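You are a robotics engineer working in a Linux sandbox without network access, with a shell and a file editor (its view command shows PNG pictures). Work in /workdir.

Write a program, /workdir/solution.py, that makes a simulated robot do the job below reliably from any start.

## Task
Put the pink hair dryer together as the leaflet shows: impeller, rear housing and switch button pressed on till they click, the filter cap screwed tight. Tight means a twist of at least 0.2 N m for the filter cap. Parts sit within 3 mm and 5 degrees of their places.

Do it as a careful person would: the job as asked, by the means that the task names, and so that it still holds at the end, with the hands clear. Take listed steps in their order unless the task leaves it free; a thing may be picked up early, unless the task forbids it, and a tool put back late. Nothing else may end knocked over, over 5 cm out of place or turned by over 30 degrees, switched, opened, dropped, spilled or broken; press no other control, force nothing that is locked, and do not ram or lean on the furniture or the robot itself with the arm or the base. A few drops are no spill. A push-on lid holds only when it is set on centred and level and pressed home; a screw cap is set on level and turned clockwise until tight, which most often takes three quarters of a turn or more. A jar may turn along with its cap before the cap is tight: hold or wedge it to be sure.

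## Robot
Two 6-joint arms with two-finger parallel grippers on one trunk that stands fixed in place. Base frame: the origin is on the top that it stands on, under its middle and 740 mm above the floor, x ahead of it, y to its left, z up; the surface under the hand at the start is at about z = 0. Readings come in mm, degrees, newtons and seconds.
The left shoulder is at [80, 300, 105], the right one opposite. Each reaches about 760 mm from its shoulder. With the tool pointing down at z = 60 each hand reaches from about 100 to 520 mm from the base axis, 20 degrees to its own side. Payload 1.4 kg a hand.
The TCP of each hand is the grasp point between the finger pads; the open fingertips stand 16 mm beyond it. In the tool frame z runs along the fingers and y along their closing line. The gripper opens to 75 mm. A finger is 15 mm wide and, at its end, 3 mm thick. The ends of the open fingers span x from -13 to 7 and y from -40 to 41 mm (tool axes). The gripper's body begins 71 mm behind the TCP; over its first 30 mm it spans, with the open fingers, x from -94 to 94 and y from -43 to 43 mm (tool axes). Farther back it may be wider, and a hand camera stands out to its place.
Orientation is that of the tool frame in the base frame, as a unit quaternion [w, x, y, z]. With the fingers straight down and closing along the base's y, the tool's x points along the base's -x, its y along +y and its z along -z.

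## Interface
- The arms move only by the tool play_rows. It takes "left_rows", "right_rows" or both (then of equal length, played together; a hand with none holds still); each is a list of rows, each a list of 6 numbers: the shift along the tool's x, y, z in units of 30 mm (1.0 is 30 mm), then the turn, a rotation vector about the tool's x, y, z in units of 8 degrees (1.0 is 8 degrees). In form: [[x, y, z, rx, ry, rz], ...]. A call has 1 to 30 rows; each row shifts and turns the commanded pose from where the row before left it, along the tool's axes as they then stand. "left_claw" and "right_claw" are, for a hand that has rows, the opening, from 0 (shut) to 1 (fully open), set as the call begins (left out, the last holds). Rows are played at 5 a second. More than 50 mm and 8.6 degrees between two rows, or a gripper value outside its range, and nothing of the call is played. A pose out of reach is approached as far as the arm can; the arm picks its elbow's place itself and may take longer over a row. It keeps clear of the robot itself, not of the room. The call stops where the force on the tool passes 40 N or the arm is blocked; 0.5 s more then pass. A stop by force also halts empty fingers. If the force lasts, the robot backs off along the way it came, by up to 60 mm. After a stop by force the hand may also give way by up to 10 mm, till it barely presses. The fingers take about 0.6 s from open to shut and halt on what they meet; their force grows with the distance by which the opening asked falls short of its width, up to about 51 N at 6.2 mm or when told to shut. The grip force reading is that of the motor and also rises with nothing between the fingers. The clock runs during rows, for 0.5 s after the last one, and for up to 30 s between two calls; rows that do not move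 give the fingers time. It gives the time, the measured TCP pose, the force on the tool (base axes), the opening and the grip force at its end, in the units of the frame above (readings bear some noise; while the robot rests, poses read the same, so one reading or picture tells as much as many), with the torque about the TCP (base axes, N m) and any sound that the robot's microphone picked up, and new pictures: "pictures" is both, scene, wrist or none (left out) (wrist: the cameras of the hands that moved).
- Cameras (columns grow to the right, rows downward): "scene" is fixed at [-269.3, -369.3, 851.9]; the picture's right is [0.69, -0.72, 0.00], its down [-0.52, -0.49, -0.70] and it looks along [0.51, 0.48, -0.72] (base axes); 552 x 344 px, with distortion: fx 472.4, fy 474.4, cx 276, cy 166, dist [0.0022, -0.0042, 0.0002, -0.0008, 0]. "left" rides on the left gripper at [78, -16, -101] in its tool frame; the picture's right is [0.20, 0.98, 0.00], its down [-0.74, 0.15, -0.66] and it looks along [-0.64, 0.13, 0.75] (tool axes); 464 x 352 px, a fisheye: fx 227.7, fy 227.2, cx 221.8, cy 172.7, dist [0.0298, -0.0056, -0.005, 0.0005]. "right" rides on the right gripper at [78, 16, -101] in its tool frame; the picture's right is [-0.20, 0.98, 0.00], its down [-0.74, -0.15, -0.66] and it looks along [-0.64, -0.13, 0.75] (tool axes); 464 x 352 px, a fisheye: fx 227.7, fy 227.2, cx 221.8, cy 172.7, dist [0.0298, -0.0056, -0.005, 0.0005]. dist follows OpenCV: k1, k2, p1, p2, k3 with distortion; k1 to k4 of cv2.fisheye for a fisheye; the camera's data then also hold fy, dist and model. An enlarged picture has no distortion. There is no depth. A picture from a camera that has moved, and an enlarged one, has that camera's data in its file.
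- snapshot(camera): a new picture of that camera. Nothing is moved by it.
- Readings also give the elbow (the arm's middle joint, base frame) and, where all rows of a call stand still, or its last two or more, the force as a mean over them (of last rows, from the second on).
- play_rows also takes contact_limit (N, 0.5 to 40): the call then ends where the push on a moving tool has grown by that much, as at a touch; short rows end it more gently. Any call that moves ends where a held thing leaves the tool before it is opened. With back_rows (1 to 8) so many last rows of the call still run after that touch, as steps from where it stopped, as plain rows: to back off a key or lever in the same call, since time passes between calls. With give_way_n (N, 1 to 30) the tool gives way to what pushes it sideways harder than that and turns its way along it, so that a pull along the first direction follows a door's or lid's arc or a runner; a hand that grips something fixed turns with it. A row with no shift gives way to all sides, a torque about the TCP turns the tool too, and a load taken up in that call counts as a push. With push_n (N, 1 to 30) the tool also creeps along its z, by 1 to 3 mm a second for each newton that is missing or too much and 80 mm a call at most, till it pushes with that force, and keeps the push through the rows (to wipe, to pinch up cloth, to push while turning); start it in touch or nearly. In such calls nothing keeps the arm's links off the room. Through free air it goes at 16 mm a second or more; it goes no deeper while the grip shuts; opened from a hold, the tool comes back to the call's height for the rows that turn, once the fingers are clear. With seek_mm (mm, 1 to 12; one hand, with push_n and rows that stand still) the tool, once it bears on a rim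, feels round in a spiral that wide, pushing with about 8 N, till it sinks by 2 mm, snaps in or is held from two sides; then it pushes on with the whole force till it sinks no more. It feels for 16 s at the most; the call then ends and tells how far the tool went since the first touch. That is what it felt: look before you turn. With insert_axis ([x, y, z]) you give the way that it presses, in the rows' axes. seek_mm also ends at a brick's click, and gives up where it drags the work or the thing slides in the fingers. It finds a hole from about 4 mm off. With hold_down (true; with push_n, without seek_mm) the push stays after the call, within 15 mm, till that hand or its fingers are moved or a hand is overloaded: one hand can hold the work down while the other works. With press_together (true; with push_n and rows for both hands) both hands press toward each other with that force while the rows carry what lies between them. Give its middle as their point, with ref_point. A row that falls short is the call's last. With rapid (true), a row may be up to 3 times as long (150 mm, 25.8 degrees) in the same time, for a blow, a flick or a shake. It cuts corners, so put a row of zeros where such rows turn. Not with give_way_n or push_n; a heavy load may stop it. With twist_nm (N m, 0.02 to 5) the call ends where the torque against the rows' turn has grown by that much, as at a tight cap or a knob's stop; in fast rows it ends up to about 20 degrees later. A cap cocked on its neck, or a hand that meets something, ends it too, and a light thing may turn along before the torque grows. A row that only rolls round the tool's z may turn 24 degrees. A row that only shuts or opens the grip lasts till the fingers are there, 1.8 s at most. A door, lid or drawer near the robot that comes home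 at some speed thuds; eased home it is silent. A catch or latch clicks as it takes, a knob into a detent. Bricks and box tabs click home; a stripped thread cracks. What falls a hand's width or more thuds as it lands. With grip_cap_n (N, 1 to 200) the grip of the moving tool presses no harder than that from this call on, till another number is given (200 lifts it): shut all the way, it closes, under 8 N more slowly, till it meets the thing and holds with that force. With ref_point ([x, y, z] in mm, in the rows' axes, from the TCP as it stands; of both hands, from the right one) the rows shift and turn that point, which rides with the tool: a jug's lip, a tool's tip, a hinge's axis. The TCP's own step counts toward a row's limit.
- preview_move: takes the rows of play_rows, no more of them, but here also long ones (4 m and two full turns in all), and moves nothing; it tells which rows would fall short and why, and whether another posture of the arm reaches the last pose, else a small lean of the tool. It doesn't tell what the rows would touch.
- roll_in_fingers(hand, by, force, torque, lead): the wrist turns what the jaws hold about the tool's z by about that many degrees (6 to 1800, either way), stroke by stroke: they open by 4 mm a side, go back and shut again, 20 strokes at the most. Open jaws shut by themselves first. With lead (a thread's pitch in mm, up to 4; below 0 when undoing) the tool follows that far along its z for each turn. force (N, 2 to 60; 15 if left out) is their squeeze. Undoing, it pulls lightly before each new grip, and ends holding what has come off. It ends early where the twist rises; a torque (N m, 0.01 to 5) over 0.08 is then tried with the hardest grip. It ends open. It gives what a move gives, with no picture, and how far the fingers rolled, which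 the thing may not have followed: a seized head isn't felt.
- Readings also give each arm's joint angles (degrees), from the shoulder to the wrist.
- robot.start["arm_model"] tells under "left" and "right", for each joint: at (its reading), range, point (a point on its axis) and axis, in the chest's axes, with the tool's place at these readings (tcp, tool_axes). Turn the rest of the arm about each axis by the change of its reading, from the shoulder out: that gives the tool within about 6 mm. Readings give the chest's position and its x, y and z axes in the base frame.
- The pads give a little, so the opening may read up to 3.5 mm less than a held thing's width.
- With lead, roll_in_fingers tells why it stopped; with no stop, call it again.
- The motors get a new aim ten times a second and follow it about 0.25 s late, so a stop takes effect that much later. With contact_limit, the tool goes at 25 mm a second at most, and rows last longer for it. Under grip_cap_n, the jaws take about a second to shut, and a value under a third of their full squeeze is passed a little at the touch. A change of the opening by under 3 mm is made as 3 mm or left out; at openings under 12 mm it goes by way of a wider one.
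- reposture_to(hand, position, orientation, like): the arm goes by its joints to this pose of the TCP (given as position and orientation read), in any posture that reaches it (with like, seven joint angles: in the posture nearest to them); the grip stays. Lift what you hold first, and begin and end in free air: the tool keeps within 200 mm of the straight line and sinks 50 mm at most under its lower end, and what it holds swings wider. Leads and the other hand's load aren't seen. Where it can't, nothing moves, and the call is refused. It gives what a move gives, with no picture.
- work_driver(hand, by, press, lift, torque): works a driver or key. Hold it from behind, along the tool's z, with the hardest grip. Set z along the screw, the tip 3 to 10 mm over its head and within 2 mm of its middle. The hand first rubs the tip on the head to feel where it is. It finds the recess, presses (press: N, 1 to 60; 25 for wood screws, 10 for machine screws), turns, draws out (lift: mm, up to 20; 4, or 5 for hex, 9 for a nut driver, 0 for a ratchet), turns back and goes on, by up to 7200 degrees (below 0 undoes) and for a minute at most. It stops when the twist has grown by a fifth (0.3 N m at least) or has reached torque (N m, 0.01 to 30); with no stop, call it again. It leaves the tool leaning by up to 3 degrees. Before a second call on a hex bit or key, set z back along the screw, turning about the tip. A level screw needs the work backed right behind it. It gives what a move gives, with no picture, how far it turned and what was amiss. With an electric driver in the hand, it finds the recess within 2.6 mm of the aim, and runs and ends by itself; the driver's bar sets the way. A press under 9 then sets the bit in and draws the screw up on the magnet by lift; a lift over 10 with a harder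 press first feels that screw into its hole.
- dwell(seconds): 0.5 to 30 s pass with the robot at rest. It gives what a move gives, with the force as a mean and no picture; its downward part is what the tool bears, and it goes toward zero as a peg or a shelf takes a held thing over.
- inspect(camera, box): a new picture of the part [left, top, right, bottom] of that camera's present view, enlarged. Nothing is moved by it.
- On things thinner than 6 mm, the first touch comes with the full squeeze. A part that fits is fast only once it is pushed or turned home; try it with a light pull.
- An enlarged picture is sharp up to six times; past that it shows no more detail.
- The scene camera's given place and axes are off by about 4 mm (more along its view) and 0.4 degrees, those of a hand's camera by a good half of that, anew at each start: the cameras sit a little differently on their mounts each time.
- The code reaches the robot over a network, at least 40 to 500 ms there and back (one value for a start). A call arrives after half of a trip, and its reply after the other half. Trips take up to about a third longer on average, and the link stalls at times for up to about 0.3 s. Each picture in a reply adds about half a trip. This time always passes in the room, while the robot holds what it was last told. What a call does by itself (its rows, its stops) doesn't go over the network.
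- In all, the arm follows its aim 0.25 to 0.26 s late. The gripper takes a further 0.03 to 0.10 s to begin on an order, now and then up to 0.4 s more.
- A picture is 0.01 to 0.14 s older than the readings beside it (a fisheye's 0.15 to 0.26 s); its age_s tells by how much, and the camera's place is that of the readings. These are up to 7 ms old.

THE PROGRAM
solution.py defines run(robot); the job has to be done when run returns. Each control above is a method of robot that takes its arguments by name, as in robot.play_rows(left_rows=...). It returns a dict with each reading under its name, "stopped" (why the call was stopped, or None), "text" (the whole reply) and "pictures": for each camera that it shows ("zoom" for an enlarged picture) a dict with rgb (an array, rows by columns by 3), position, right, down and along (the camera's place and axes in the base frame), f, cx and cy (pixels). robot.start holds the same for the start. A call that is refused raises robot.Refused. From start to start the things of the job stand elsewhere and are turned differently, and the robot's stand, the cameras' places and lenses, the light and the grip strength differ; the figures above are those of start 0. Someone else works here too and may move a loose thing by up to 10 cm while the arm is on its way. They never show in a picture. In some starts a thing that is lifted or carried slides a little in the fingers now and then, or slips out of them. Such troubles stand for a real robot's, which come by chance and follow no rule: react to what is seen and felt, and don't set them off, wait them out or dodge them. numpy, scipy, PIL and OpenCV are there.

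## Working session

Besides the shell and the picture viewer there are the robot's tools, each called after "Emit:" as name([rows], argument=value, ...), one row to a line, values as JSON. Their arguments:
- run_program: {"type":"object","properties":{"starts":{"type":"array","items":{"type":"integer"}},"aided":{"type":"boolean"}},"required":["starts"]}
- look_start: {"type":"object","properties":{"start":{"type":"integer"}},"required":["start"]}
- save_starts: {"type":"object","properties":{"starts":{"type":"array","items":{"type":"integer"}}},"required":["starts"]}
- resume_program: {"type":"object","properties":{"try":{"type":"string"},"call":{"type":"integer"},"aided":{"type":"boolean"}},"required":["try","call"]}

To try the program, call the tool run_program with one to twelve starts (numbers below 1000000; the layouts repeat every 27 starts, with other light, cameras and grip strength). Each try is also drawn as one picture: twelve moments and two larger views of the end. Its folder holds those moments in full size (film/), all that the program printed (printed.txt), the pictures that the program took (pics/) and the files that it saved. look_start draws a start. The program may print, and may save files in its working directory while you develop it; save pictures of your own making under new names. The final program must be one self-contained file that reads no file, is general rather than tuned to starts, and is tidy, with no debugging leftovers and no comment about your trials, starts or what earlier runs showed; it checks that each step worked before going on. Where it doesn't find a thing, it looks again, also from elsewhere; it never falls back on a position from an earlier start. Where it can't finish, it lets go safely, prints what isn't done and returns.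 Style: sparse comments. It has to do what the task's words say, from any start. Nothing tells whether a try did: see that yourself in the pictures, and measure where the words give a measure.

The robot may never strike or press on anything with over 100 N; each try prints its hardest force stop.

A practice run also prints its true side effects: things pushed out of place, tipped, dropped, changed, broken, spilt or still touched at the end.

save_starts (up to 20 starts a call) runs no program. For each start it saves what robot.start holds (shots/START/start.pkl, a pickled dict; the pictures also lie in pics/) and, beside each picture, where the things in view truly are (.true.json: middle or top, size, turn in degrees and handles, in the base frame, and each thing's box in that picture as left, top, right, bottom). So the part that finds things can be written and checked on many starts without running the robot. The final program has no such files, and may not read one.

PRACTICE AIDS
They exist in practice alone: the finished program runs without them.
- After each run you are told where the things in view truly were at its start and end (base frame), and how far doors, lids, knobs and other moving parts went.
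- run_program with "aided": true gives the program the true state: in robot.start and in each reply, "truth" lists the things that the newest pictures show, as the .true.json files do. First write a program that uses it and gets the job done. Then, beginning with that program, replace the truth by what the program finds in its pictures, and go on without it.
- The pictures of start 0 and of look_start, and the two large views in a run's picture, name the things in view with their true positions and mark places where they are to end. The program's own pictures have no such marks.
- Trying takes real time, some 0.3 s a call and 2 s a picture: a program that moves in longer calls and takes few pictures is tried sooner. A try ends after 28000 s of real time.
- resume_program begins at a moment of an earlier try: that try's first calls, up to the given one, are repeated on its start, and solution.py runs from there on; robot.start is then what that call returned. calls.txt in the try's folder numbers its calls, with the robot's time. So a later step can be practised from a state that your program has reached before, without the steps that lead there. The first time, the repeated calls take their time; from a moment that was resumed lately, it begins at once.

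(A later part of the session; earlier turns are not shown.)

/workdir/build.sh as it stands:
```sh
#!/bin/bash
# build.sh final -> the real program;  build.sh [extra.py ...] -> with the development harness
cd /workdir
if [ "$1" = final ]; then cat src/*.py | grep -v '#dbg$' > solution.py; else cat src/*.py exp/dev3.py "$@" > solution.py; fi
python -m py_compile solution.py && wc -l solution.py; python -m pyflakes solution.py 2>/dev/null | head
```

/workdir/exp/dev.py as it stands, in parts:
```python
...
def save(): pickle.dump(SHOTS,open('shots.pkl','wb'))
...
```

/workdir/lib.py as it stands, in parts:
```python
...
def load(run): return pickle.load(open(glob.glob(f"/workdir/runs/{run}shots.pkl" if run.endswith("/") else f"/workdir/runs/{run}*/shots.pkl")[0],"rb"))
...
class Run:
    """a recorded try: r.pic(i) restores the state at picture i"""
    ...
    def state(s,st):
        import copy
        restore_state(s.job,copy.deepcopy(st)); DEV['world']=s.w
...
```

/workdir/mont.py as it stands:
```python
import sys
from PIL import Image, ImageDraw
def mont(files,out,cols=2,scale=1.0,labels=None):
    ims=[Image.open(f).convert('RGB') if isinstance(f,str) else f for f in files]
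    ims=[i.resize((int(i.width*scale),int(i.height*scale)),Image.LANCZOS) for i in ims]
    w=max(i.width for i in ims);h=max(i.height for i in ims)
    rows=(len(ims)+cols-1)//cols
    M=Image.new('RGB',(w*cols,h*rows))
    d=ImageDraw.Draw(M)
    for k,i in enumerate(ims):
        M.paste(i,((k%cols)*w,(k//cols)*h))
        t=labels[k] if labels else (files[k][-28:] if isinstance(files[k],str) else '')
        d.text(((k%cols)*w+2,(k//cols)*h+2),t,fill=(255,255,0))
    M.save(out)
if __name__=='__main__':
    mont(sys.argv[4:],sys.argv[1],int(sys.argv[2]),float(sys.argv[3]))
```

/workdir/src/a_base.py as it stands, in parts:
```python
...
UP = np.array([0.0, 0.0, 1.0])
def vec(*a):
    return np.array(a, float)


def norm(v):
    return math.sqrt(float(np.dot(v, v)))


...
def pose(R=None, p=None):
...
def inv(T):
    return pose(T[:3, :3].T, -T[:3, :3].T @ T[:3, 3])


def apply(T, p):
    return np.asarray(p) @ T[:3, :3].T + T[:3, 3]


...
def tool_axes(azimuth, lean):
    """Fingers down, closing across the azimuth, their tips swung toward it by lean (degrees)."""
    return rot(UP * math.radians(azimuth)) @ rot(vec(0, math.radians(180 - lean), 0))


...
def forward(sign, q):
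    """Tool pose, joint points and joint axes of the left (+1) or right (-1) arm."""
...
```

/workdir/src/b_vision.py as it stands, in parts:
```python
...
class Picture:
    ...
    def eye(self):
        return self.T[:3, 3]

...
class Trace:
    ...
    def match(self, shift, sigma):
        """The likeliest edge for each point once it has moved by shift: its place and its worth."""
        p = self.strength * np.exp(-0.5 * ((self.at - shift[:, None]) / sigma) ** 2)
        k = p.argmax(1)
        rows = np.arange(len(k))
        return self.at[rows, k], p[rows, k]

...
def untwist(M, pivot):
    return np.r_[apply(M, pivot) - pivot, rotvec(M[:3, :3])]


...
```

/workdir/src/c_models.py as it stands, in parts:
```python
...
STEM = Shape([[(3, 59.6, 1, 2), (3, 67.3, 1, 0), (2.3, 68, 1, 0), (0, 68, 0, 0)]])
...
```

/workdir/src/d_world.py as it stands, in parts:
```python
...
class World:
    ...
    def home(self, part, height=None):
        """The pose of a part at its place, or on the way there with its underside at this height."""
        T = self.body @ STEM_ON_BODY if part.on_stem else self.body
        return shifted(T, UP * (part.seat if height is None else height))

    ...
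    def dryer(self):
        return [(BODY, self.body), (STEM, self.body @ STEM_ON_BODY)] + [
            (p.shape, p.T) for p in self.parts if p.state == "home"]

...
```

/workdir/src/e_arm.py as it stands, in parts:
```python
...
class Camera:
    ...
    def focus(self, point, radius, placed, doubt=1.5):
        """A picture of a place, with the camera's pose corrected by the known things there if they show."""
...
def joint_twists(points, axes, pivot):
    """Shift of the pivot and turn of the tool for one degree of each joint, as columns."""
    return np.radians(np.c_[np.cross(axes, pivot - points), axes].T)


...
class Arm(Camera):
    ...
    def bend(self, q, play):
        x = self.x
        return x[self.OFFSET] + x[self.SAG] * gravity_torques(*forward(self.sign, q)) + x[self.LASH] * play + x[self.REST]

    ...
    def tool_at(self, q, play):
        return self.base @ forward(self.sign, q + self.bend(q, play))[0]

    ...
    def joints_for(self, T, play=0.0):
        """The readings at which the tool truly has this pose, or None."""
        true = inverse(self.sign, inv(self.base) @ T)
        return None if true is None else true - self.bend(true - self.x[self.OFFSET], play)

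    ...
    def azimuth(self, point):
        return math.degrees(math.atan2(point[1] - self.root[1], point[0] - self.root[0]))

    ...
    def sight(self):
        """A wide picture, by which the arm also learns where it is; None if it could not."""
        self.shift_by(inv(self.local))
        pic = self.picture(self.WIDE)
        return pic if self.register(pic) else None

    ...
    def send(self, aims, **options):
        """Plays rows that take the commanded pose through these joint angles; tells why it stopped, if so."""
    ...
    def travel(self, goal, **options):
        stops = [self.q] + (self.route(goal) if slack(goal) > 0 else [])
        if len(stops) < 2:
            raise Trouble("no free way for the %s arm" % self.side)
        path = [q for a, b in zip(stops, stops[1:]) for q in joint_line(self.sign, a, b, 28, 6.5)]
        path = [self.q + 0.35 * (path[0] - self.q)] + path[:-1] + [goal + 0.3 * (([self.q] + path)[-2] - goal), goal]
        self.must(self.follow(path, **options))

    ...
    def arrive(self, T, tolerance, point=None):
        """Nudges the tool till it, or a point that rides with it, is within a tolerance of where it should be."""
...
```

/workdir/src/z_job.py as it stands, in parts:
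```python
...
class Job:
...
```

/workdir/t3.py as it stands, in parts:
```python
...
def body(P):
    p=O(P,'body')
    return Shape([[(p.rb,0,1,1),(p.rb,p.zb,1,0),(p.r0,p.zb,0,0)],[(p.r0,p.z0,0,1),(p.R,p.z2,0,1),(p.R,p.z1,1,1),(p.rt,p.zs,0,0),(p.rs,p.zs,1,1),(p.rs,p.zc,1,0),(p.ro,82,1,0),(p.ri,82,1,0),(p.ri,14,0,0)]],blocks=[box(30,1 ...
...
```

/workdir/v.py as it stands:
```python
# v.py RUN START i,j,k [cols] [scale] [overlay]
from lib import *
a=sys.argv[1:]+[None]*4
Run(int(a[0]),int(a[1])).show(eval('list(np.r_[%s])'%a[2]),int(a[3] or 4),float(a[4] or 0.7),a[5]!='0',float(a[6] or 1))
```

View /workdir/view/a.png

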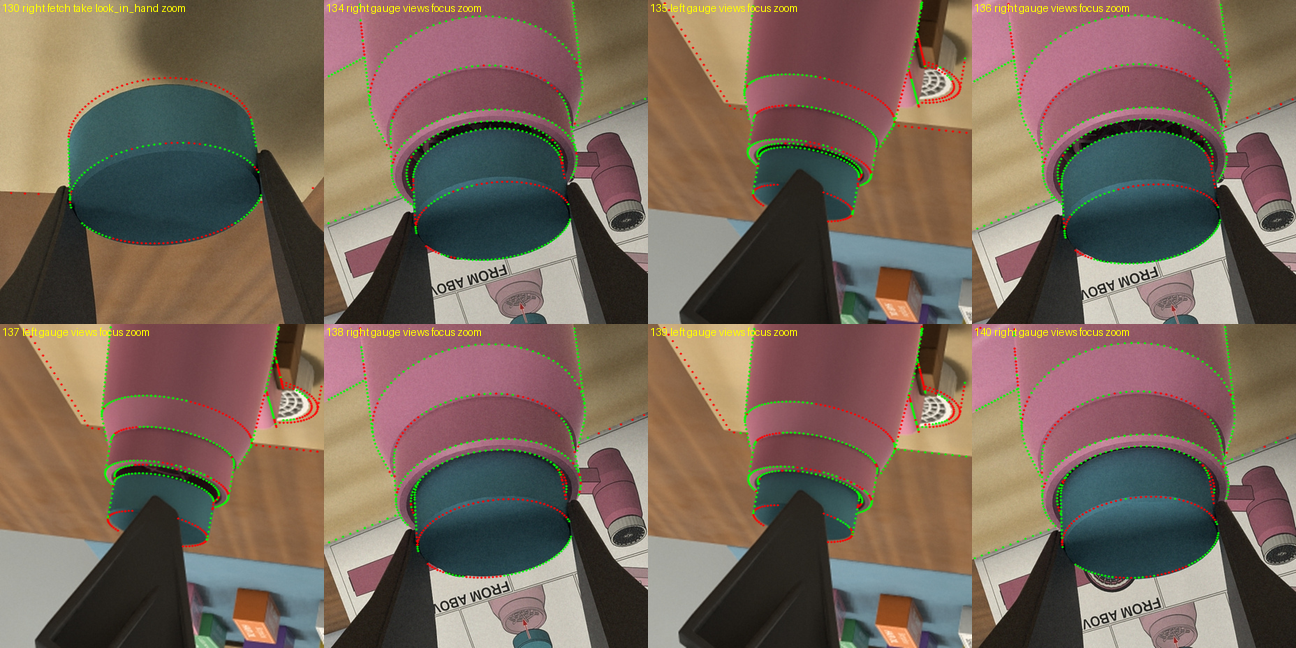

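```bash
cd /workdir; for s in 12 9; do awk '/PUT IN lint/{f=1} /FETCH filter cap/{f=0} f&&/peck/{p=1;next} f&&p&&/gauge/{print;p=0}' runs/016_start$s/log.txt | sed 's/.*p\([0-9]*\) .*\] \(\[[^]]*\]\) AT/\1 \2/' | cut -c1-70 | awk 'NR%3==1 || /14[0-4]\./' | paste - - ; done; grep -A14 "INSERT lint" runs/009_start12/log.txt | grep -E "down|open|TRUE" | sed 's/array//g' | cut -c1-170; python v.py 16 12 124,125,136 3 1 0 1.5
```

```text
139 [1.23 0.50 3.90] [-0.49 0.01 145.8] [-0.64 -2.11] TRUE [-0 0 145.0	165 [2.23 0.45 3.79] [0.70 -0.42 146.4] [-0.65 0.08] TRUE [-0 0 146.0]
189 [0.96 1.33 3.60] [-0.60 -0.27 146.3] [-1.38 -0.61] TRUE [-1 0 146.	217 [1.01 1.54 3.63] [-0.61 -0.63 146.4] [-0.44 -0.66] TRUE [-1 0 146.
238 [0.98 1.58 3.79] [-0.67 -0.19 146.2] [-0.11 -0.07] TRUE [-1 0 146.	264 [1.20 1.19 3.83] [-0.65 -0.12 146.0] [-0.15 -0.12] TRUE [-1 0 145.
284 [1.80 0.19 3.91] [-0.62 -0.14 145.8] [-0.20 -0.12] TRUE [-1 0 145.	305 [1.00 0.56 3.28] [-0.12 -0.29 146.2] [-1.40 -1.12] TRUE [-1 0 146.
327 [0.10 0.93 3.16] [-0.31 -0.70 146.2] [-1.54 -1.27] TRUE [-1 -1 146	349 [0.82 0.97 3.39] [0.04 -0.18 145.8] [-1.99 -1.66] TRUE [1 1 146.0]
374 [-1.46 0.49 2.75] [0.85 -0.58 145.7] [-0.89 -1.18] TRUE [3 2 146.0	400 [1.14 0.25 3.61] [-0.80 -0.06 146.3] [-0.34 -0.40] TRUE [-1 1 146.
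422 [-1.06 0.76 1.80] [-0.16 0.34 146.1] [-0.59 -0.63] TRUE [-1 0 146.	444 [0.64 1.15 3.48] [-0.69 0.02 146.2] [0.05 -0.29] TRUE [-1 0 146.0]
471 [0.49 0.70 3.46] [-0.64 -0.87 146.0] [0.43 0.49] TRUE [-1 0 146.0]	493 [1.87 0.73 2.89] [-0.30 -0.32 145.9] [0.06 -0.06] TRUE [-1 0 145.0
519 [0.41 1.26 3.04] [-0.47 -0.40 146.2] [-0.28 0.11] TRUE [-1 0 146.0	548 [0.01 -1.18 2.98] [0.33 -0.34 145.6] [-1.06 -0.98] TRUE [2 2 146.0
570 [0.46 1.81 3.57] [-0.51 0.03 145.7] [-0.01 0.18] TRUE [-1 0 145.0]	592 [1.31 0.42 2.93] [-0.47 0.08 146.1] [-0.02 0.19] TRUE [-1 0 146.0]
617 [0.91 0.98 3.89] [-0.61 0.14 145.9] [0.32 0.14] TRUE [-1 0 145.0] 	639 [1.10 1.28 2.44] [1.52 1.43 147.7] [-1.27 -1.02] TRUE [1 2 147.0] 
663 [0.97 1.59 2.84] [-0.86 -0.37 146.2] [0.05 0.05] TRUE [-1 0 146.0]	687 [0.32 1.05 5.82] [0.61 0.47 144.3] [-0.92 -1.16] TRUE [2 3 144.0] 
164 [2.59 1.21 1.80] [0.94 0.30 141.4] [-1.42 -1.10] TRUE [0 -1 141.0]	
  down [  0.39   0.18 142.28] [-0.36 -0.14] [2.11 1.88 1.83] {}
   down reg 0.62 held (0.72, 57, ([-0.07, -0.09,  0.04, -0.03,  0.02, -0.  ])) -> [  0.27   0.28 142.51] [-0.44 -0.1 ] F [2.11 1.88 1.83]
   ('TRUE', ([ -0.47,   0.48, 141.  ]), 1)
  open {} ('TRUE', ([ -0.47,  -0.52, 137.  ]), 0)
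  left {} ('TRUE', ([ -0.47,  -0.52, 137.  ]), 0)
```

View /workdir/view/a.png

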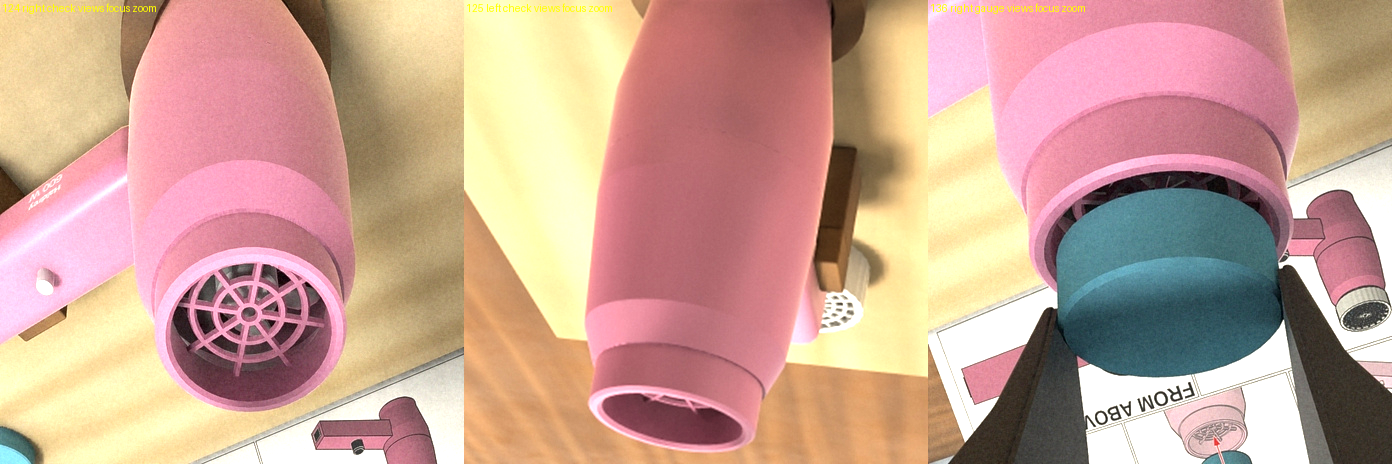

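```bash
cd /workdir; sed -n 1298,1424p runs/016_start12/log.txt | grep -vE "look |checkpoint|press |focus|arrive|sight" | cut -c1-170 | sed 's/^c[0-9]* //' | head -70; grep -E "closed" runs/016_start9/log.txt | cut -c1-100
```

```text
p685   gauge 0.60 196.90 [-0.08 -0.09 0.04 0.28 -0.44 -0.00] [0.10 1.20 -0.10] AT [-0.02 0.29 151.4] [-0.45 -0.14] TRUE [-1 0 151.0] t1 body t0
p685   peck [0.32 1.05 5.82] AT [2.75 2.59 144.2] [-0.84 -0.64] TRUE [-1 0 151.0] t1 body t0
p687   gauge 0.63 130.79 [-0.23 -0.13 0.19 -0.31 0.33 -0.00] [0.32 1.05 5.82] AT [0.61 0.47 144.3] [-0.92 -1.16] TRUE [2 3 144.0] t0 body t1
p689    check 137 0.59 161.31 [0.21 0.48 7.54 1.27 -1.13 0.06]
p689    check 143 0.59 161.29 [0.19 0.47 1.55 1.28 -1.11 0.05]
p689   checked AT [0.00 0.00 137.0] [-0.00 -0.00] TRUE [-0 1 144.0] t1 body t0
p689 FETCH filter cap (1.07 right h14 lean25 world25 az-70 open75 cost1.7) False
p693   closed 58.70 32.60 [0.18 0.56 1.78] [0.52 0.09 1.09] tilt 0/0 err [2.67 -2.80 0.32] old
p694    held 0.81 (0.66 0.62 0.74) [-0.47 0.73 -0.64 0.26 -0.30 -0.01] tilt 1/1 err [2.74 -2.12 1.34]
p694 PUT IN filter cap right h14 lean25 world25 az0 open75 cost0.1
p697   gauge 0.65 343.94 [-0.27 -0.14 0.06 -0.25 0.07 -0.01] [-0.60 -0.40 1.50] AT [-1.24 0.64 171.7] [0.43 0.64] TRUE [-2 1 171.0] t0 body t0
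p699   gauge 0.71 340.05 [0.12 0.08 -0.07 -0.05 -0.11 -0.00] [1.20 2.00 1.30] AT [0.09 0.35 151.2] [-0.21 0.10] TRUE [-0 1 150.0] t0 body t0
p701   gauge 0.71 339.85 [0.05 0.03 -0.05 -0.01 -0.01 -0.00] [1.20 2.00 1.30] AT [0.12 0.35 151.2] [-0.24 0.08] TRUE [-0 1 150.0] t0 body t0
p701   peck [1.83 1.95 2.66] AT [0.22 0.30 144.1] [-0.43 -0.18] TRUE [-0 1 150.0] t0 body t0
p703   gauge 0.71 344.39 [0.18 0.05 -0.09 -0.08 -0.12 -0.00] [1.83 1.95 2.66] AT [0.24 0.27 143.9] [-0.52 -0.20] TRUE [-0 1 143.0] t1 body t0
p703   turned 30.00 [0.04 0.08 0.09 0.09 0.11] [-1.89 -2.33 1.92] 58.70  (-0.03 0.02 0.01)
p703 TIGHTEN left h100 lean80 world80 az-41 open75 cost2.6 right h14 lean35 world35 az41 open75 cost1.4
p708   holding 66.00 [-1.72 1.88 -0.27] AT [0.00 0.00 141.5] [0.00 0.00]
p709   grip 58.70 [-2.39 -0.29 -0.53] AT [0.00 0.00 141.5] [0.00 0.00] cap yaw 128.0 housing -34.0
p709   turned 30.00 [0.07 0.09 0.04 0.07 0.05] [2.60 0.98 1.57] 58.70  (0.01 0.03 -0.05)
p710   grip 58.50 [2.17 0.27 1.69] AT [0.00 0.00 141.2] [0.00 0.00] cap yaw 98.0 housing -34.0
p710   turned 60.00 [0.07 0.05 0.06 0.04 0.01 0.06 0.05] [2.32 0.46 1.92] 58.50  (0.02 0.04 -0.10)
p711   grip 58.30 [-2.63 0.08 -0.19] AT [0.00 0.00 140.8] [0.00 0.00] cap yaw 69.0 housing -34.0
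p711   turned 90.00 [0.06 0.05 0.06 0.05 0.02 0.04 0.04] [2.67 0.53 2.04] 58.30  (0.03 0.00 -0.11)
p712   grip 58.70 [-2.22 -1.28 -0.43] AT [0.00 0.00 140.5] [0.00 0.00] cap yaw 39.0 housing -33.0
p712   turned 120.00 [0.04 0.04 0.09 0.07 0.06 0.08 0.04] [2.49 -0.09 1.78] 58.70  (0.01 0.01 -0.13)
p713   grip 58.50 [-2.11 -1.38 -0.37] AT [0.00 0.00 140.2] [0.00 0.00] cap yaw 8.0 housing -33.0
p713   turned 150.00 [0.08 0.04 0.07 0.08 0.12 0.04 0.09] [2.50 0.72 1.87] 58.50  (0.07 0.05 -0.02)
p714   grip 58.30 [-1.56 -0.25 -0.17] AT [0.00 0.00 139.8] [0.00 0.00] cap yaw -22.0 housing -33.0
p714   turned 180.00 [0.04 0.09 0.04 0.12 0.10 0.10 0.14] [2.79 -0.03 1.48] 58.30  (0.01 0.08 -0.16)
p715   grip 58.70 [2.38 1.36 1.34] AT [0.00 0.00 139.5] [0.00 0.00] cap yaw -53.0 housing -33.0
p715   turned 210.00 [0.10 0.14 0.14 0.20 0.14 0.15 0.10] [3.10 0.89 2.14] 58.70  (0.06 -0.01 -0.11)
p716   grip 58.50 [-3.05 -0.01 -0.58] AT [0.00 0.00 139.2] [0.00 0.00] cap yaw -82.0 housing -33.0
p716   turned 240.00 [0.15 0.10 0.13 0.12 0.15 0.17 0.13] [2.75 0.31 1.55] 58.50  (0.00 0.08 -0.15)
p717   grip 58.50 [1.31 1.15 2.95] AT [0.00 0.00 138.8] [0.00 0.00] cap yaw -112.0 housing -33.0
p717   turned 270.00 [0.17 0.13 0.15 0.18 0.17 0.14 0.13] [2.79 0.35 2.65] 58.50  (0.00 -0.05 -0.10)
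p718   grip 58.70 [0.68 -0.17 -0.44] AT [0.00 0.00 138.5] [0.00 0.00] cap yaw -141.0 housing -33.0
p718   turned 300.00 [0.14 0.13 0.17 0.13 0.18 0.14 0.17] [3.02 1.27 1.46] 58.70  (0.01 0.09 -0.08)
p719   grip 58.50 [3.17 0.47 1.48] AT [0.00 0.00 138.2] [0.00 0.00] cap yaw -171.0 housing -33.0
p719   turned 330.00 [0.14 0.17 0.14 0.18 0.15 0.19 0.14] [3.22 -0.19 2.03] 58.50  (0.03 -0.09 -0.11)
p720   grip 58.50 [-1.12 0.41 -0.29] AT [0.00 0.00 138.0] [0.00 0.00] cap yaw 159.0 housing -33.0
p720   turned 360.00 [0.19 0.14 0.13 0.14 0.11 0.10 0.15] [3.25 -0.11 2.04] 58.50  (0.05 -0.12 -0.02)
p721   grip 58.70 [-2.10 -0.99 -0.53] AT [0.00 0.00 138.0] [0.00 0.00] cap yaw 129.0 housing -33.0
p721   turned 390.00 [0.10 0.15 0.18 0.17 0.14 0.17 0.13] [2.55 0.34 1.35] 58.70  (0.04 0.12 -0.11)
p722   grip 58.50 [-3.37 -0.03 -0.56] AT [0.00 0.00 138.0] [0.00 0.00] cap yaw 99.0 housing -33.0
p722   turned 420.00 [0.17 0.13 0.13 0.13 0.10 0.14 0.16] [3.25 -0.06 2.05] 58.50  (-0.03 0.00 -0.13)
p723   grip 58.50 [-0.60 0.77 1.06] AT [0.00 0.00 138.0] [0.00 0.00] cap yaw 70.0 housing -33.0
p723   turned 450.00 [0.14 0.16 0.17 0.15 0.17 0.19 0.14] [2.67 0.22 1.24] 58.50  (-0.03 0.10 -0.13)
p724   grip 58.70 [-1.85 0.38 -0.20] AT [0.00 0.00 138.0] [0.00 0.00] cap yaw 41.0 housing -33.0
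p724   turned 480.00 [0.19 0.14 0.13 0.13 0.15 0.15 0.17] [2.93 0.84 2.47] 58.70  (0.11 0.11 -0.09)
p725   grip 58.30 [2.43 0.02 1.32] AT [0.00 0.00 138.0] [0.00 0.00] cap yaw 11.0 housing -33.0
p725   turned 510.00 [0.17 0.11 0.16 0.25 0.21 0.32 0.38] [2.65 -0.85 1.83] 58.30  (-0.01 0.02 -0.26)
p726   grip 58.70 [-1.58 -0.24 -0.29] AT [0.00 0.00 138.0] [0.00 0.00] cap yaw -17.0 housing -33.0
p726   turned 525.00 [0.21 0.32 0.38 0.37 0.47 0.47 0.51] [2.48 -0.92 1.84] 58.70  (-0.05 0.12 -0.30)
p729    check 138 0.49 418.05 [0.06 -0.05 0.06 0.11 -0.04 -0.03]
p729    check 144 0.49 418.04 [0.05 -0.07 -5.93 0.10 -0.04 -0.02]
p729   checked AT [0.00 0.00 138.0] [0.00 0.00] TRUE [-0 -1 137.0] t0 body t0
c51 p34   closed 49.90 23.70 [-0.15 -0.23 1.10] [2.48 0.26 0.72] tilt 0/0 err [0.75 4.40 1.14] old
c100 p54   closed 14.90 29.30 [-0.57 0.27 1.31] [-0.00 -0.60 0.43] tilt 0/0 err [2.87 1.56 1.86] old
c136 p72   closed 22.80 39.20 [0.59 -0.26 1.50] [-0.03 -0.40 1.47] tilt 0/0 err [0.34 3.66 3.11] old
c170 p88   closed 16.30 50.40 [-0.75 -0.70 0.93] [-1.37 -0.06 0.52] tilt 0/0 err [-0.66 3.65 2.04] o
c223 p108   closed 50.60 49.80 [-3.71 -2.16 -0.02] [-1.08 -0.93 -0.35] tilt 0/0 err [0.92 4.20 -0.21
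c309 p151   closed 41.30 6.30 [5.58 0.46 0.22] [-3.69 -0.37 -0.99] tilt 0/0 err [-1.91 9.69 8.04] ol
c360 p170   closed 58.80 36.10 [0.69 -0.33 0.05] [2.79 0.52 1.30] tilt 0/0 err [0.06 9.02 3.22] old
c572 p204   closed 16.60 50.30 [0.92 1.70 0.03] [-0.35 -1.43 0.01] tilt 0/0 err [2.35 0.63 2.23] old
c596 p216   closed 16.60 50.30 [0.58 1.13 1.48] [1.02 0.48 0.43] tilt 0/0 err [0.59 0.36 2.85] old
```

```bash
cd /workdir; sed -n 417,482p runs/016_start9/log.txt | grep -vE "checkpoint|arrive|sight" | cut -c1-170 | sed 's/^c[0-9]* //' | awk 'NR<16 || NR>40'; python v.py 16 9 217,221,222,237:241,365 4 0.7
```

```text
p212 FETCH switch button (5.85 right h13 lean40 world40 az-74 open42 cost4.8) False
p214    look 1.02 (0.76 0.90 0.84) [-1.82 -0.04 1.95 -0.35 -0.07 0.01] tilt 0/0 err [1.07 0.72 -0.33]
p215    look 1.02 (0.75 0.93 0.82) [1.21 -0.38 0.78 -0.03 -0.37 0.03] tilt 0/0 err [-0.74 0.67 1.62]
p216    look 1.02 (0.76 0.88 0.81) [0.12 0.06 0.45 0.05 -0.36 0.03] tilt 0/0 err [0.46 0.30 2.40]
p216   closed 16.60 50.30 [0.58 1.13 1.48] [1.02 0.48 0.43] tilt 0/0 err [0.59 0.36 2.85] old
p217    held 1.15 (0.85 0.80 0.57) [-0.94 0.40 0.42 0.36 0.04 -0.01] tilt 1/1 err [0.86 -0.05 1.20]
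p217 PUT IN switch button right h13 lean40 world40 az41 open38 cost1.5
p219    focus right 0.49 45.63 [0.47 1.10 0.49 0.02 -0.02 0.00]
p220    focus left 0.00 0.00 [0.00 0.00 0.00 0.00 0.00 0.00]
p220   gauge 0.86 61.86 [0.78 0.94 -0.38 -0.21 -0.24 0.00] [0.20 0.10 2.20] AT [-0.66 -0.76 89.8] [-0.70 0.23] TRUE [-1 -2 90.0] t1 body t0
p221    focus right 0.48 48.32 [0.87 1.48 0.03 0.02 0.01 0.00]
p222    focus left 0.00 0.00 [0.00 0.00 0.00 0.00 0.00 0.00]
p222   gauge 0.83 76.68 [-0.10 -0.16 0.02 0.04 -0.03 -0.00] [-0.50 -0.10 1.00] AT [-1.52 -0.26 71.5] [0.22 -0.24] TRUE [-0 0 72.0] t1 body t0
p223    focus right 0.58 39.99 [0.86 0.61 -1.87 0.01 -0.01 -0.00]
p224    focus left 0.00 0.00 [0.00 0.00 0.00 0.00 0.00 0.00]
p240    focus left 0.00 0.00 [0.00 0.00 0.00 0.00 0.00 0.00]
p240   gauge 0.76 75.18 [0.13 0.19 0.03 -1.22 0.68 -0.01] [0.31 0.62 1.50] AT [2.97 3.43 64.3] [-0.34 0.29] TRUE [6 8 62.0] t1 body t0
p240   press 3 [0.75 0.85 4.10]  None
p240   press 6 [0.13 -0.13 8.25]  None
p240   press 9 [-0.48 -0.20 11.6]  None
p240   press 12 [0.42 -0.49 17.1]  None
p240   press 15 [-0.13 -0.01 18.8]  None
p240   press 18 [1.03 0.14 21.6]  None
p240   press 21 [-0.05 -0.14 24.1]  None
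p240   press 24 [0.48 0.11 27.0]  None
p240   press 27 [1.21 0.67 30.2]  None
p240   press 30 [1.83 0.03 32.9]  None
p240   !! stopped in row 5 (right hand): the arm was blocked; the commanded pose is now the measured one None
p240   press 33 [1.36 0.68 36.0]  stopped in row 5 (right hand): the arm was blocked; the commanded pose is now the measured one
p240 TROUBLE the switch button did not click
```

View /workdir/view/a.png

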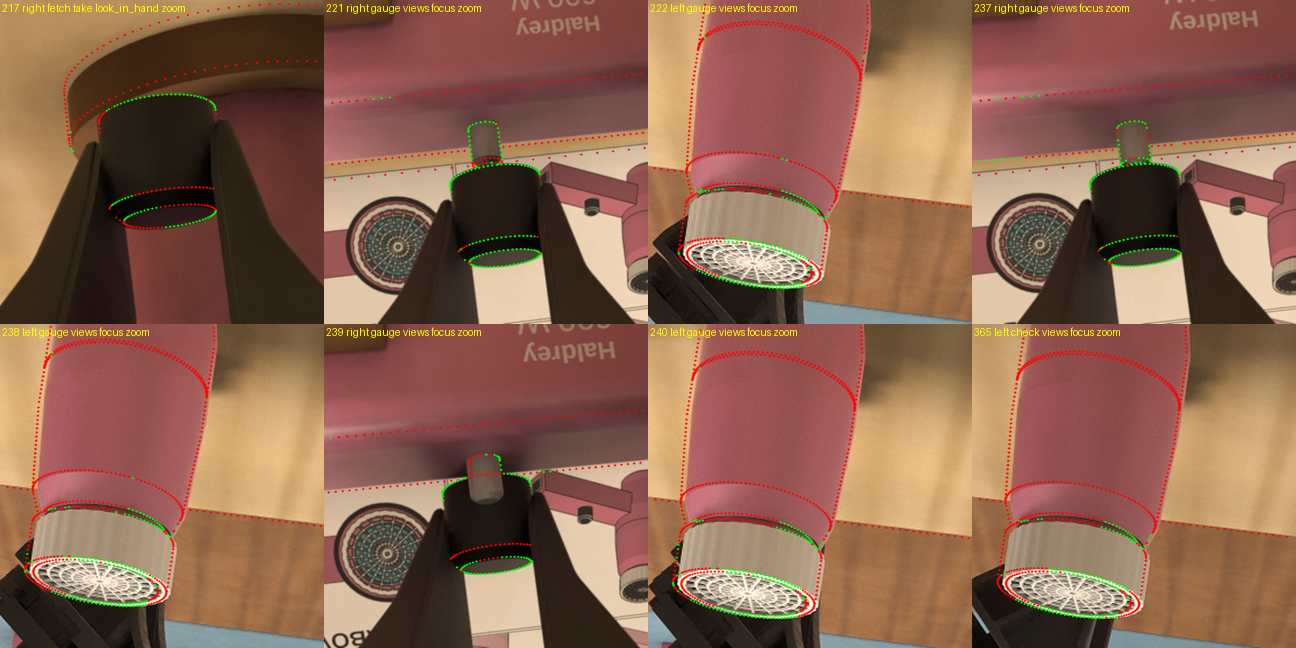

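```bash
cd /workdir
cat > t28.py <<'E'
from lib import *
import re
def series(run,st):
    r=Run(run,st); rows=[]; contact=True
    for line in open(f'runs/{run:03d}_start{st}/log.txt'):
        if 'peck' in line or 'PUT IN' in line or 'press' in line: contact=2
        m=re.match(r'c\d+ p(\d+)   gauge .*AT \[([^\]]*)\]',line)
        if 'PUT IN' in line: name=line.split()[5]
        if m:
            i=int(m[1]); S=r.S[i+1]['state']; s0=r.S[i]['state']; r.state(s0); a=r.job.hands.main
            if not a.held: continue
            at=vec(*map(float,m[2].split())); p=at+r.w.home(a.held,0)[:3,3]
            rows.append(dict(i=i,name=name,p=p,q=a.q.copy(),aim=a.aim.copy(),play=a.play.copy(),way=a.way.copy(),ride=apply(inv(a.tool),a.held.T[:3,3]),contact=contact,state=s0,x=a.x.copy()))
            contact=max(0,contact-1)
    return r,rows
if __name__=='__main__':
  for st in(12,9):
    r,rows=series(16,st); Y=[];F={k:[] for k in('play','lead','sign','dq')}
    for A,B in zip(rows,rows[1:]):
        if B['contact'] or B['name']=='button' or np.abs(A['aim']-B['aim']).max()<1e-6 or norm(B['p']-A['p'])>8: continue
        r.state(A['state']); a=r.job.hands.main
        pa,pb=(apply(a.tool_at(X['q'],0.0),A['ride']) for X in(A,B))
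        T,pts,ax=forward(a.sign,a.q+a.bend(a.q,0)); J=joint_twists(pts,ax,apply(T,A['ride']))[:3]
        Y.append(B['p']-A['p']-(pb-pa)); F['play'].append(J*(B['play']-A['play'])); la,lb=((X['aim']-X['q'])/a.band for X in(A,B))
        F['lead'].append(J*(lb-la)); F['sign'].append(J*(np.sign(lb)-np.sign(la))); F['dq'].append(J*(B['q']-A['q']))
    Y=np.concatenate(Y); F={k:np.vstack(v) for k,v in F.items()}; print(st,len(Y)//3,'rms',Y.std().round(2),'ekf lash',a.x[a.LASH],'res',(Y-F['play']@a.x[a.LASH]).std().round(2),'band',a.band)
    for ks in(['play'],['lead'],['sign'],['dq'],['play','lead'],['play','dq'],['play','lead','dq']):
        X=np.hstack([F[k] for k in ks]); b=np.linalg.solve(X.T@X+1*np.eye(X.shape[1]),X.T@Y); print('  ',ks,(Y-X@b).std().round(2),*b.reshape(-1,6))
E
python t28.py
```

```text
12 129 rms 0.83 ekf lash [-0.15 -0.07 -0.01  0.02 -0.13 -0.12] res 0.52 band [0.46 0.96 1.12 1.03 0.62 0.68]
   ['play'] 0.49 [-0.17 -0.04 -0.01  0.02 -0.09 -0.06]
   ['lead'] 0.54 [-0.22 -0.06 -0.02  0.01 -0.15 -0.02]
   ['sign'] 0.46 [-0.18 -0.05 -0.01  0.01 -0.09 -0.  ]
   ['dq'] 0.66 [-0.76 -0.04 -0.03 -0.04 -0.73  0.03]
   ['play', 'lead'] 0.45 [-0.16 -0.    0.01  0.02 -0.01 -0.05] [-0.03 -0.06 -0.02  0.   -0.1  -0.  ]
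   ['play', 'dq'] 0.49 [-0.17 -0.04 -0.01  0.02 -0.09 -0.06] [-0.04  0.    0.   -0.01 -0.01 -0.01]
   ['play', 'lead', 'dq'] 0.45 [-0.15 -0.    0.01  0.02  0.01 -0.03] [-0.03 -0.06 -0.02 -0.   -0.1  -0.01] [-0.07  0.    0.   -0.01 -0.07 -0.09]
9 15 rms 0.86 ekf lash [-0.05 -0.07 -0.05 -0.08 -0.13 -0.12] res 0.8 band [0.48 1.33 0.88 1.01 0.66 0.7 ]
   ['play'] 0.41 [-0.18 -0.03 -0.01  0.01 -0.12  0.01]
   ['lead'] 0.45 [-0.2  -0.03 -0.01 -0.   -0.19  0.05]
   ['sign'] 0.38 [-0.16 -0.03 -0.   -0.   -0.09 -0.11]
   ['dq'] 0.72 [-0.5  -0.03  0.01  0.   -0.54 -0.12]
   ['play', 'lead'] 0.32 [-0.13  0.01 -0.01  0.01 -0.01 -0.18] [-0.06 -0.04  0.   -0.01 -0.15  0.17]
   ['play', 'dq'] 0.38 [-0.16 -0.02 -0.01  0.01 -0.07 -0.04] [-0.15  0.01  0.04  0.04 -0.29  0.1 ]
   ['play', 'lead', 'dq'] 0.31 [-0.11 -0.01 -0.03  0.01 -0.01 -0.18] [-0.07 -0.02  0.01 -0.01 -0.14  0.19] [-0.08  0.02  0.03  0.02 -0.05 -0.07]
```

```bash
cd /workdir; cat > exp/e11.py <<'E'
def assemble(self):
    w=self.world; a=self.hands.main; c=w.body[:3,3]
    R=tool_axes(a.azimuth(c),25); a.travel(a.joints_for(pose(R,c+UP*125))); a.sight()
    rec=[]
    def shot(j):
        a.focus(c+UP*65,60,w.dryer())
        rec.append(dict(j=j,aim=a.aim.copy(),q=a.q.copy(),cam=a.camera,tool=a.tool,reply={k:v for k,v in a.reply.items() if k.startswith(a.side)},x=a.x.copy(),sign=a.sign))
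    for j in range(6):
        d=np.eye(6)[j]*a.band[j]
        a.send([a.q+2.5*d]*3); shot(j)
        for s in [-1]*13+[1]*11:
            a.send([a.aim+s*0.3*d]*2); shot(j)
    pickle.dump(rec,open('rec.pkl','wb'))
Job.assemble=assemble
E
./build.sh exp/e11.py
```

```text
2192 solution.py
```

Emit:
run_program(starts=[9,2], aided=true)

```text
start 9: the program ran to its end; ended at 362 s after 355 calls; force stops 0; side effects: none; picture: runs/017_start9/film.png
truly, at the start (base frame, mm): mica liner middle [323.0, -168.0, 44.0], turned -70.0 degrees; heater core middle [150.0, -11.0, 43.0], turned 49.0 degrees; dryer motor middle [237.0, -20.0, 37.0], turned -124.0 degrees; lint filter middle [670.0, -205.0, 22.0], turned 33.0 degrees; dryer impeller middle [399.0, -223.0, 25.0], turned 54.0 degrees; rear housing middle [476.0, -40.0, 52.0], turned 77.0 degrees; filter cap middle [629.0, -127.0, 24.0], turned -28.0 degrees; switch button middle [310.0, -75.0, 22.0], turned 110.0 degrees; dryer body middle [426.0, -121.0, 55.0], turned -41.0 degrees; dryer board middle [423.0, -98.0, 30.0], turned -41.0 degrees; dryer leaflet middle [595.0, 102.0, 133.0], turned -41.0 degrees
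truly, at the end (base frame, mm): mica liner middle [323.0, -168.0, 44.0], turned -70.0 degrees; heater core middle [150.0, -11.0, 43.0], turned 49.0 degrees; dryer motor middle [237.0, -20.0, 37.0], turned -124.0 degrees; lint filter middle [670.0, -205.0, 22.0], turned 33.0 degrees; dryer impeller middle [399.0, -223.0, 25.0], turned 54.0 degrees; rear housing middle [476.0, -40.0, 52.0], turned 77.0 degrees; filter cap middle [629.0, -127.0, 24.0], turned -28.0 degrees; switch button middle [310.0, -75.0, 22.0], turned 110.0 degrees; dryer body middle [426.0, -121.0, 55.0], turned -41.0 degrees; dryer board middle [423.0, -98.0, 30.0], turned -41.0 degrees
Not done: mica liner, heater core, dryer motor, dryer impeller, rear housing, lint filter, filter cap, switch button.

start 2: the program ran to its end; ended at 280 s after 354 calls; force stops 0; side effects: none; picture: runs/017_start2/film.png
truly, at the start (base frame, mm): mica liner middle [479.0, 403.0, 44.0], turned 140.0 degrees; heater core middle [322.0, 203.0, 43.0], turned -126.0 degrees; dryer motor middle [506.0, 277.0, 37.0], turned 149.0 degrees; lint filter middle [516.0, 152.0, 22.0], turned 81.0 degrees; dryer impeller middle [262.0, 127.0, 25.0], turned 47.0 degrees; rear housing middle [337.0, -103.0, 52.0], turned -131.0 degrees; filter cap middle [203.0, -36.0, 24.0], turned 1.0 degrees; switch button middle [375.0, 285.0, 22.0], turned -117.0 degrees; dryer body middle [382.0, 127.0, 55.0], turned -132.0 degrees; dryer board middle [405.0, 130.0, 30.0], turned -132.0 degrees; dryer leaflet middle [603.0, -45.0, 133.0], turned -132.0 degrees
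truly, at the end (base frame, mm): mica liner middle [479.0, 403.0, 44.0], turned 140.0 degrees; heater core middle [322.0, 203.0, 43.0], turned -126.0 degrees; dryer motor middle [506.0, 277.0, 37.0], turned 149.0 degrees; lint filter middle [516.0, 152.0, 22.0], turned 81.0 degrees; dryer impeller middle [262.0, 127.0, 25.0], turned 47.0 degrees; rear housing middle [337.0, -103.0, 52.0], turned -131.0 degrees; filter cap middle [203.0, -36.0, 24.0], turned 1.0 degrees; switch button middle [375.0, 285.0, 22.0], turned -117.0 degrees; dryer body middle [382.0, 127.0, 55.0], turned -132.0 degrees; dryer board middle [405.0, 130.0, 30.0], turned -132.0 degrees
Not done: mica liner, heater core, dryer motor, dryer impeller, rear housing, lint filter, filter cap, switch button.
```

```bash
cd /workdir; cat > t29.py <<'E'
from lib import *
W,H=250,250; im=np.full((4*H,6*W,3),255,np.uint8)
for r,st in enumerate((9,2)):
    rec=pickle.load(open(f'runs/017_start{st}/rec.pkl','rb'))
    for j in range(6):
        R=[x for x in rec if x['j']==j]; s=R[0]['sign']; side='left' if s>0 else 'right'
        T,pts,ax=forward(s,R[0]['q']+R[0]['x'][:6]); ride=vec(25,0,55); J=joint_twists(pts,ax,apply(T,ride))[:,j]; wgt=vec(1,1,1,30,30,30)
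        true=np.array([(untwist(x['tool']@inv(R[0]['tool']),apply(R[0]['tool'],ride))*wgt)@(J*wgt)/((J*wgt)@(J*wgt)) for x in R])
        q=np.array([x['q'][j] for x in R]); aim=np.array([x['aim'][j] for x in R])-q[0]; q=q-q[0]
        k=min(200/np.ptp(aim),200/max(np.ptp(q),np.ptp(true)))
        for v,c in((aim,(0,0,0)),(q,(0,0,255)),(true,(255,0,0))):
            P=np.c_[j*W+5+np.arange(len(v))*10,r*2*H+30+(aim.max()-v)*k*2].astype(np.int32); cv2.polylines(im,[P],False,c,1,cv2.LINE_AA)
            for p in P: cv2.circle(im,tuple(map(int,p)),2,c,-1)
        cv2.putText(im,'J%d span %.2f mm/deg %.1f'%(j+1,np.ptp(aim),norm(J[:3])),(j*W+5,r*2*H+15),0,0.45,(0,0,0))
Image.fromarray(im).resize((1200,800)).save('view/a.png')
E
python t29.py
```

```text
(no output)
```

View /workdir/view/a.png

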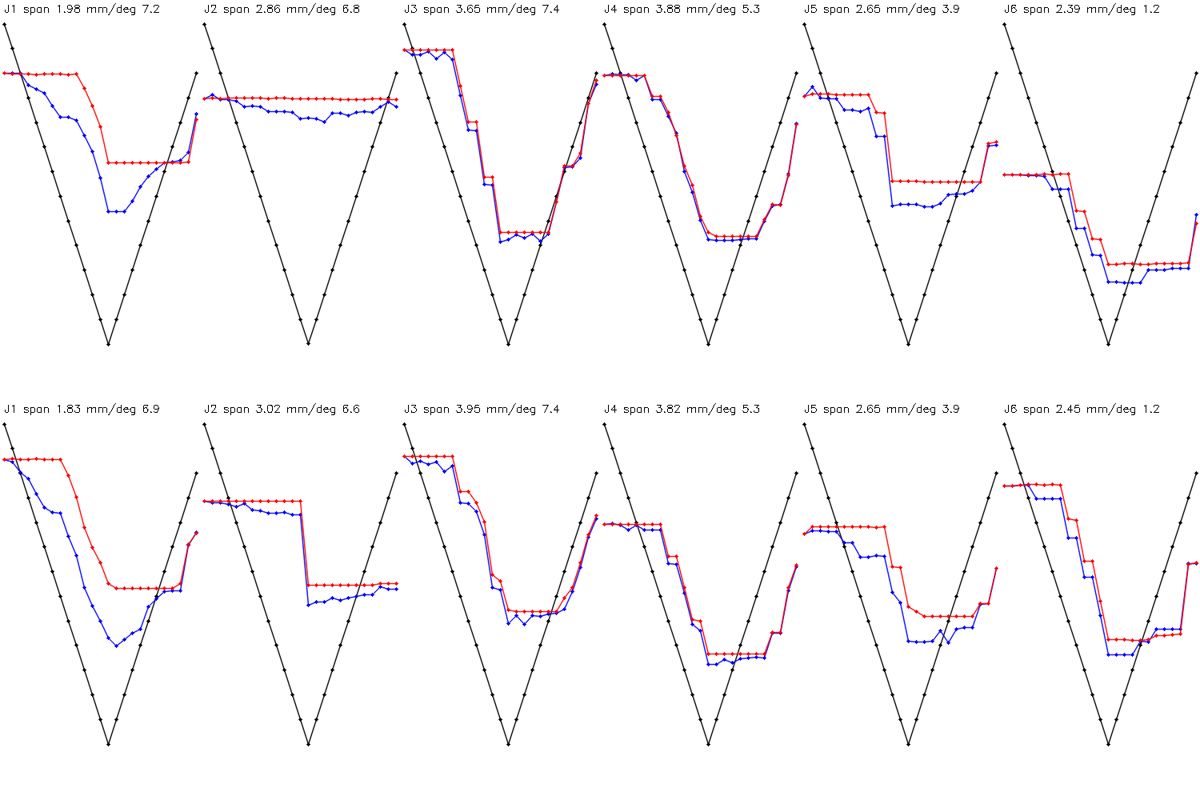

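```bash
cd /workdir; cat > t30.py <<'E'
from t28 import *
for st in(12,9):
    r,rows=series(16,st); P=[]
    for A,B in zip(rows,rows[1:]):
        if B['contact'] or B['name']=='button' or np.abs(A['aim']-B['aim']).max()<1e-6 or norm(B['p']-A['p'])>8: continue
        r.state(A['state']); a=r.job.hands.main
        pa,pb=(apply(a.tool_at(X['q'],0.0),A['ride']) for X in(A,B))
        T,pts,ax=forward(a.sign,a.q+a.bend(a.q,0)); J=joint_twists(pts,ax,apply(T,A['ride']))[:3]
        P.append((B['p']-A['p']-(pb-pa),J,A['aim']-A['q'],B['aim']-B['q']))
    Y=np.concatenate([p[0] for p in P]); band=vec(0.4,0.9,1.05,1.0,0.7,0.65)
    for k in(0.1,0.25,0.4,0.6,0.9):
        w=band*vec(k,1.2,1.2,1,k,k)
        X=np.vstack([J*(np.clip(b/w,-1,1)-np.clip(a/w,-1,1)) for _,J,a,b in P]); c=np.linalg.solve(X.T@X+np.eye(6),X.T@Y); print(st,k,(Y-X@c).std().round(3),c)
for st in(9,2):
    rec=pickle.load(open(f'runs/017_start{st}/rec.pkl','rb'))
    for j in (0,1,2,4,5):
        R=[x for x in rec if x['j']==j]; s=R[0]['sign']
        T,pts,ax=forward(s,R[0]['q']+R[0]['x'][:6]); ride=vec(25,0,55); J=joint_twists(pts,ax,apply(T,ride))[:,j]; wgt=vec(1,1,1,30,30,30)
        true=np.array([(untwist(x['tool']@inv(R[0]['tool']),apply(R[0]['tool'],ride))*wgt)@(J*wgt)/((J*wgt)@(J*wgt)) for x in R])
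        q=np.array([x['q'][j] for x in R]); lead=np.array([x['aim'][j] for x in R])-q; e=true-(q-q[0]); o=np.argsort(lead)
        print(st,j+1,' '.join('%.2f:%.2f'%(lead[o][i:i+3].mean(),e[o][i:i+3].mean()) for i in range(0,24,3)))
E
python t30.py
```

```text
12 0.1 0.453 [-0.18 -0.08 -0.02  0.01 -0.09 -0.  ]
12 0.25 0.453 [-0.18 -0.08 -0.02  0.01 -0.09 -0.  ]
12 0.4 0.454 [-0.18 -0.08 -0.02  0.01 -0.09 -0.  ]
12 0.6 0.458 [-0.18 -0.08 -0.02  0.01 -0.1  -0.01]
12 0.9 0.471 [-0.21 -0.08 -0.02  0.01 -0.14 -0.03]
9 0.1 0.371 [-0.16 -0.03 -0.    0.   -0.09 -0.11]
9 0.25 0.371 [-0.16 -0.03 -0.    0.   -0.09 -0.11]
9 0.4 0.37 [-0.16 -0.03 -0.    0.   -0.09 -0.11]
9 0.6 0.367 [-0.16 -0.03 -0.    0.   -0.11 -0.09]
9 0.9 0.353 [-0.2  -0.03 -0.    0.   -0.16 -0.07]
9 1 -0.86:0.30 -0.75:0.30 -0.55:0.28 -0.40:0.19 -0.27:0.10 -0.10:0.04 0.08:-0.01 0.26:-0.02
9 2 -1.87:0.18 -1.53:0.15 -1.26:0.12 -0.91:0.11 -0.63:0.10 -0.29:0.07 -0.03:0.04 0.32:0.02
9 3 -1.28:0.10 -1.14:0.07 -0.99:0.07 -0.75:0.09 -0.39:0.03 -0.01:0.06 0.09:0.02 0.22:0.01
9 5 -1.08:0.19 -0.93:0.17 -0.72:0.19 -0.46:0.17 -0.24:0.09 0.06:0.08 0.30:0.01 0.50:0.01
9 6 -0.42:0.12 -0.27:0.12 -0.09:0.13 0.15:0.09 0.35:0.06 0.62:0.03 0.87:0.01 1.09:-0.01
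2 1 -0.56:0.33 -0.49:0.33 -0.41:0.33 -0.25:0.28 -0.12:0.18 -0.02:0.08 0.13:0.01 0.29:0.00
2 2 -1.71:0.12 -1.22:0.15 -0.90:0.12 -0.56:0.12 -0.26:0.06 0.09:0.07 0.41:0.04 0.73:0.03
2 3 -1.64:0.13 -1.42:0.16 -1.25:0.10 -0.85:0.14 -0.48:0.07 -0.02:0.06 0.36:0.06 0.53:0.05
2 5 -0.92:0.27 -0.75:0.23 -0.43:0.24 -0.20:0.15 0.08:0.13 0.34:0.08 0.61:0.05 0.78:0.01
2 6 -0.84:0.12 -0.71:0.12 -0.56:0.13 -0.29:0.11 -0.08:0.04 0.17:-0.01 0.40:-0.02 0.61:-0.01
```

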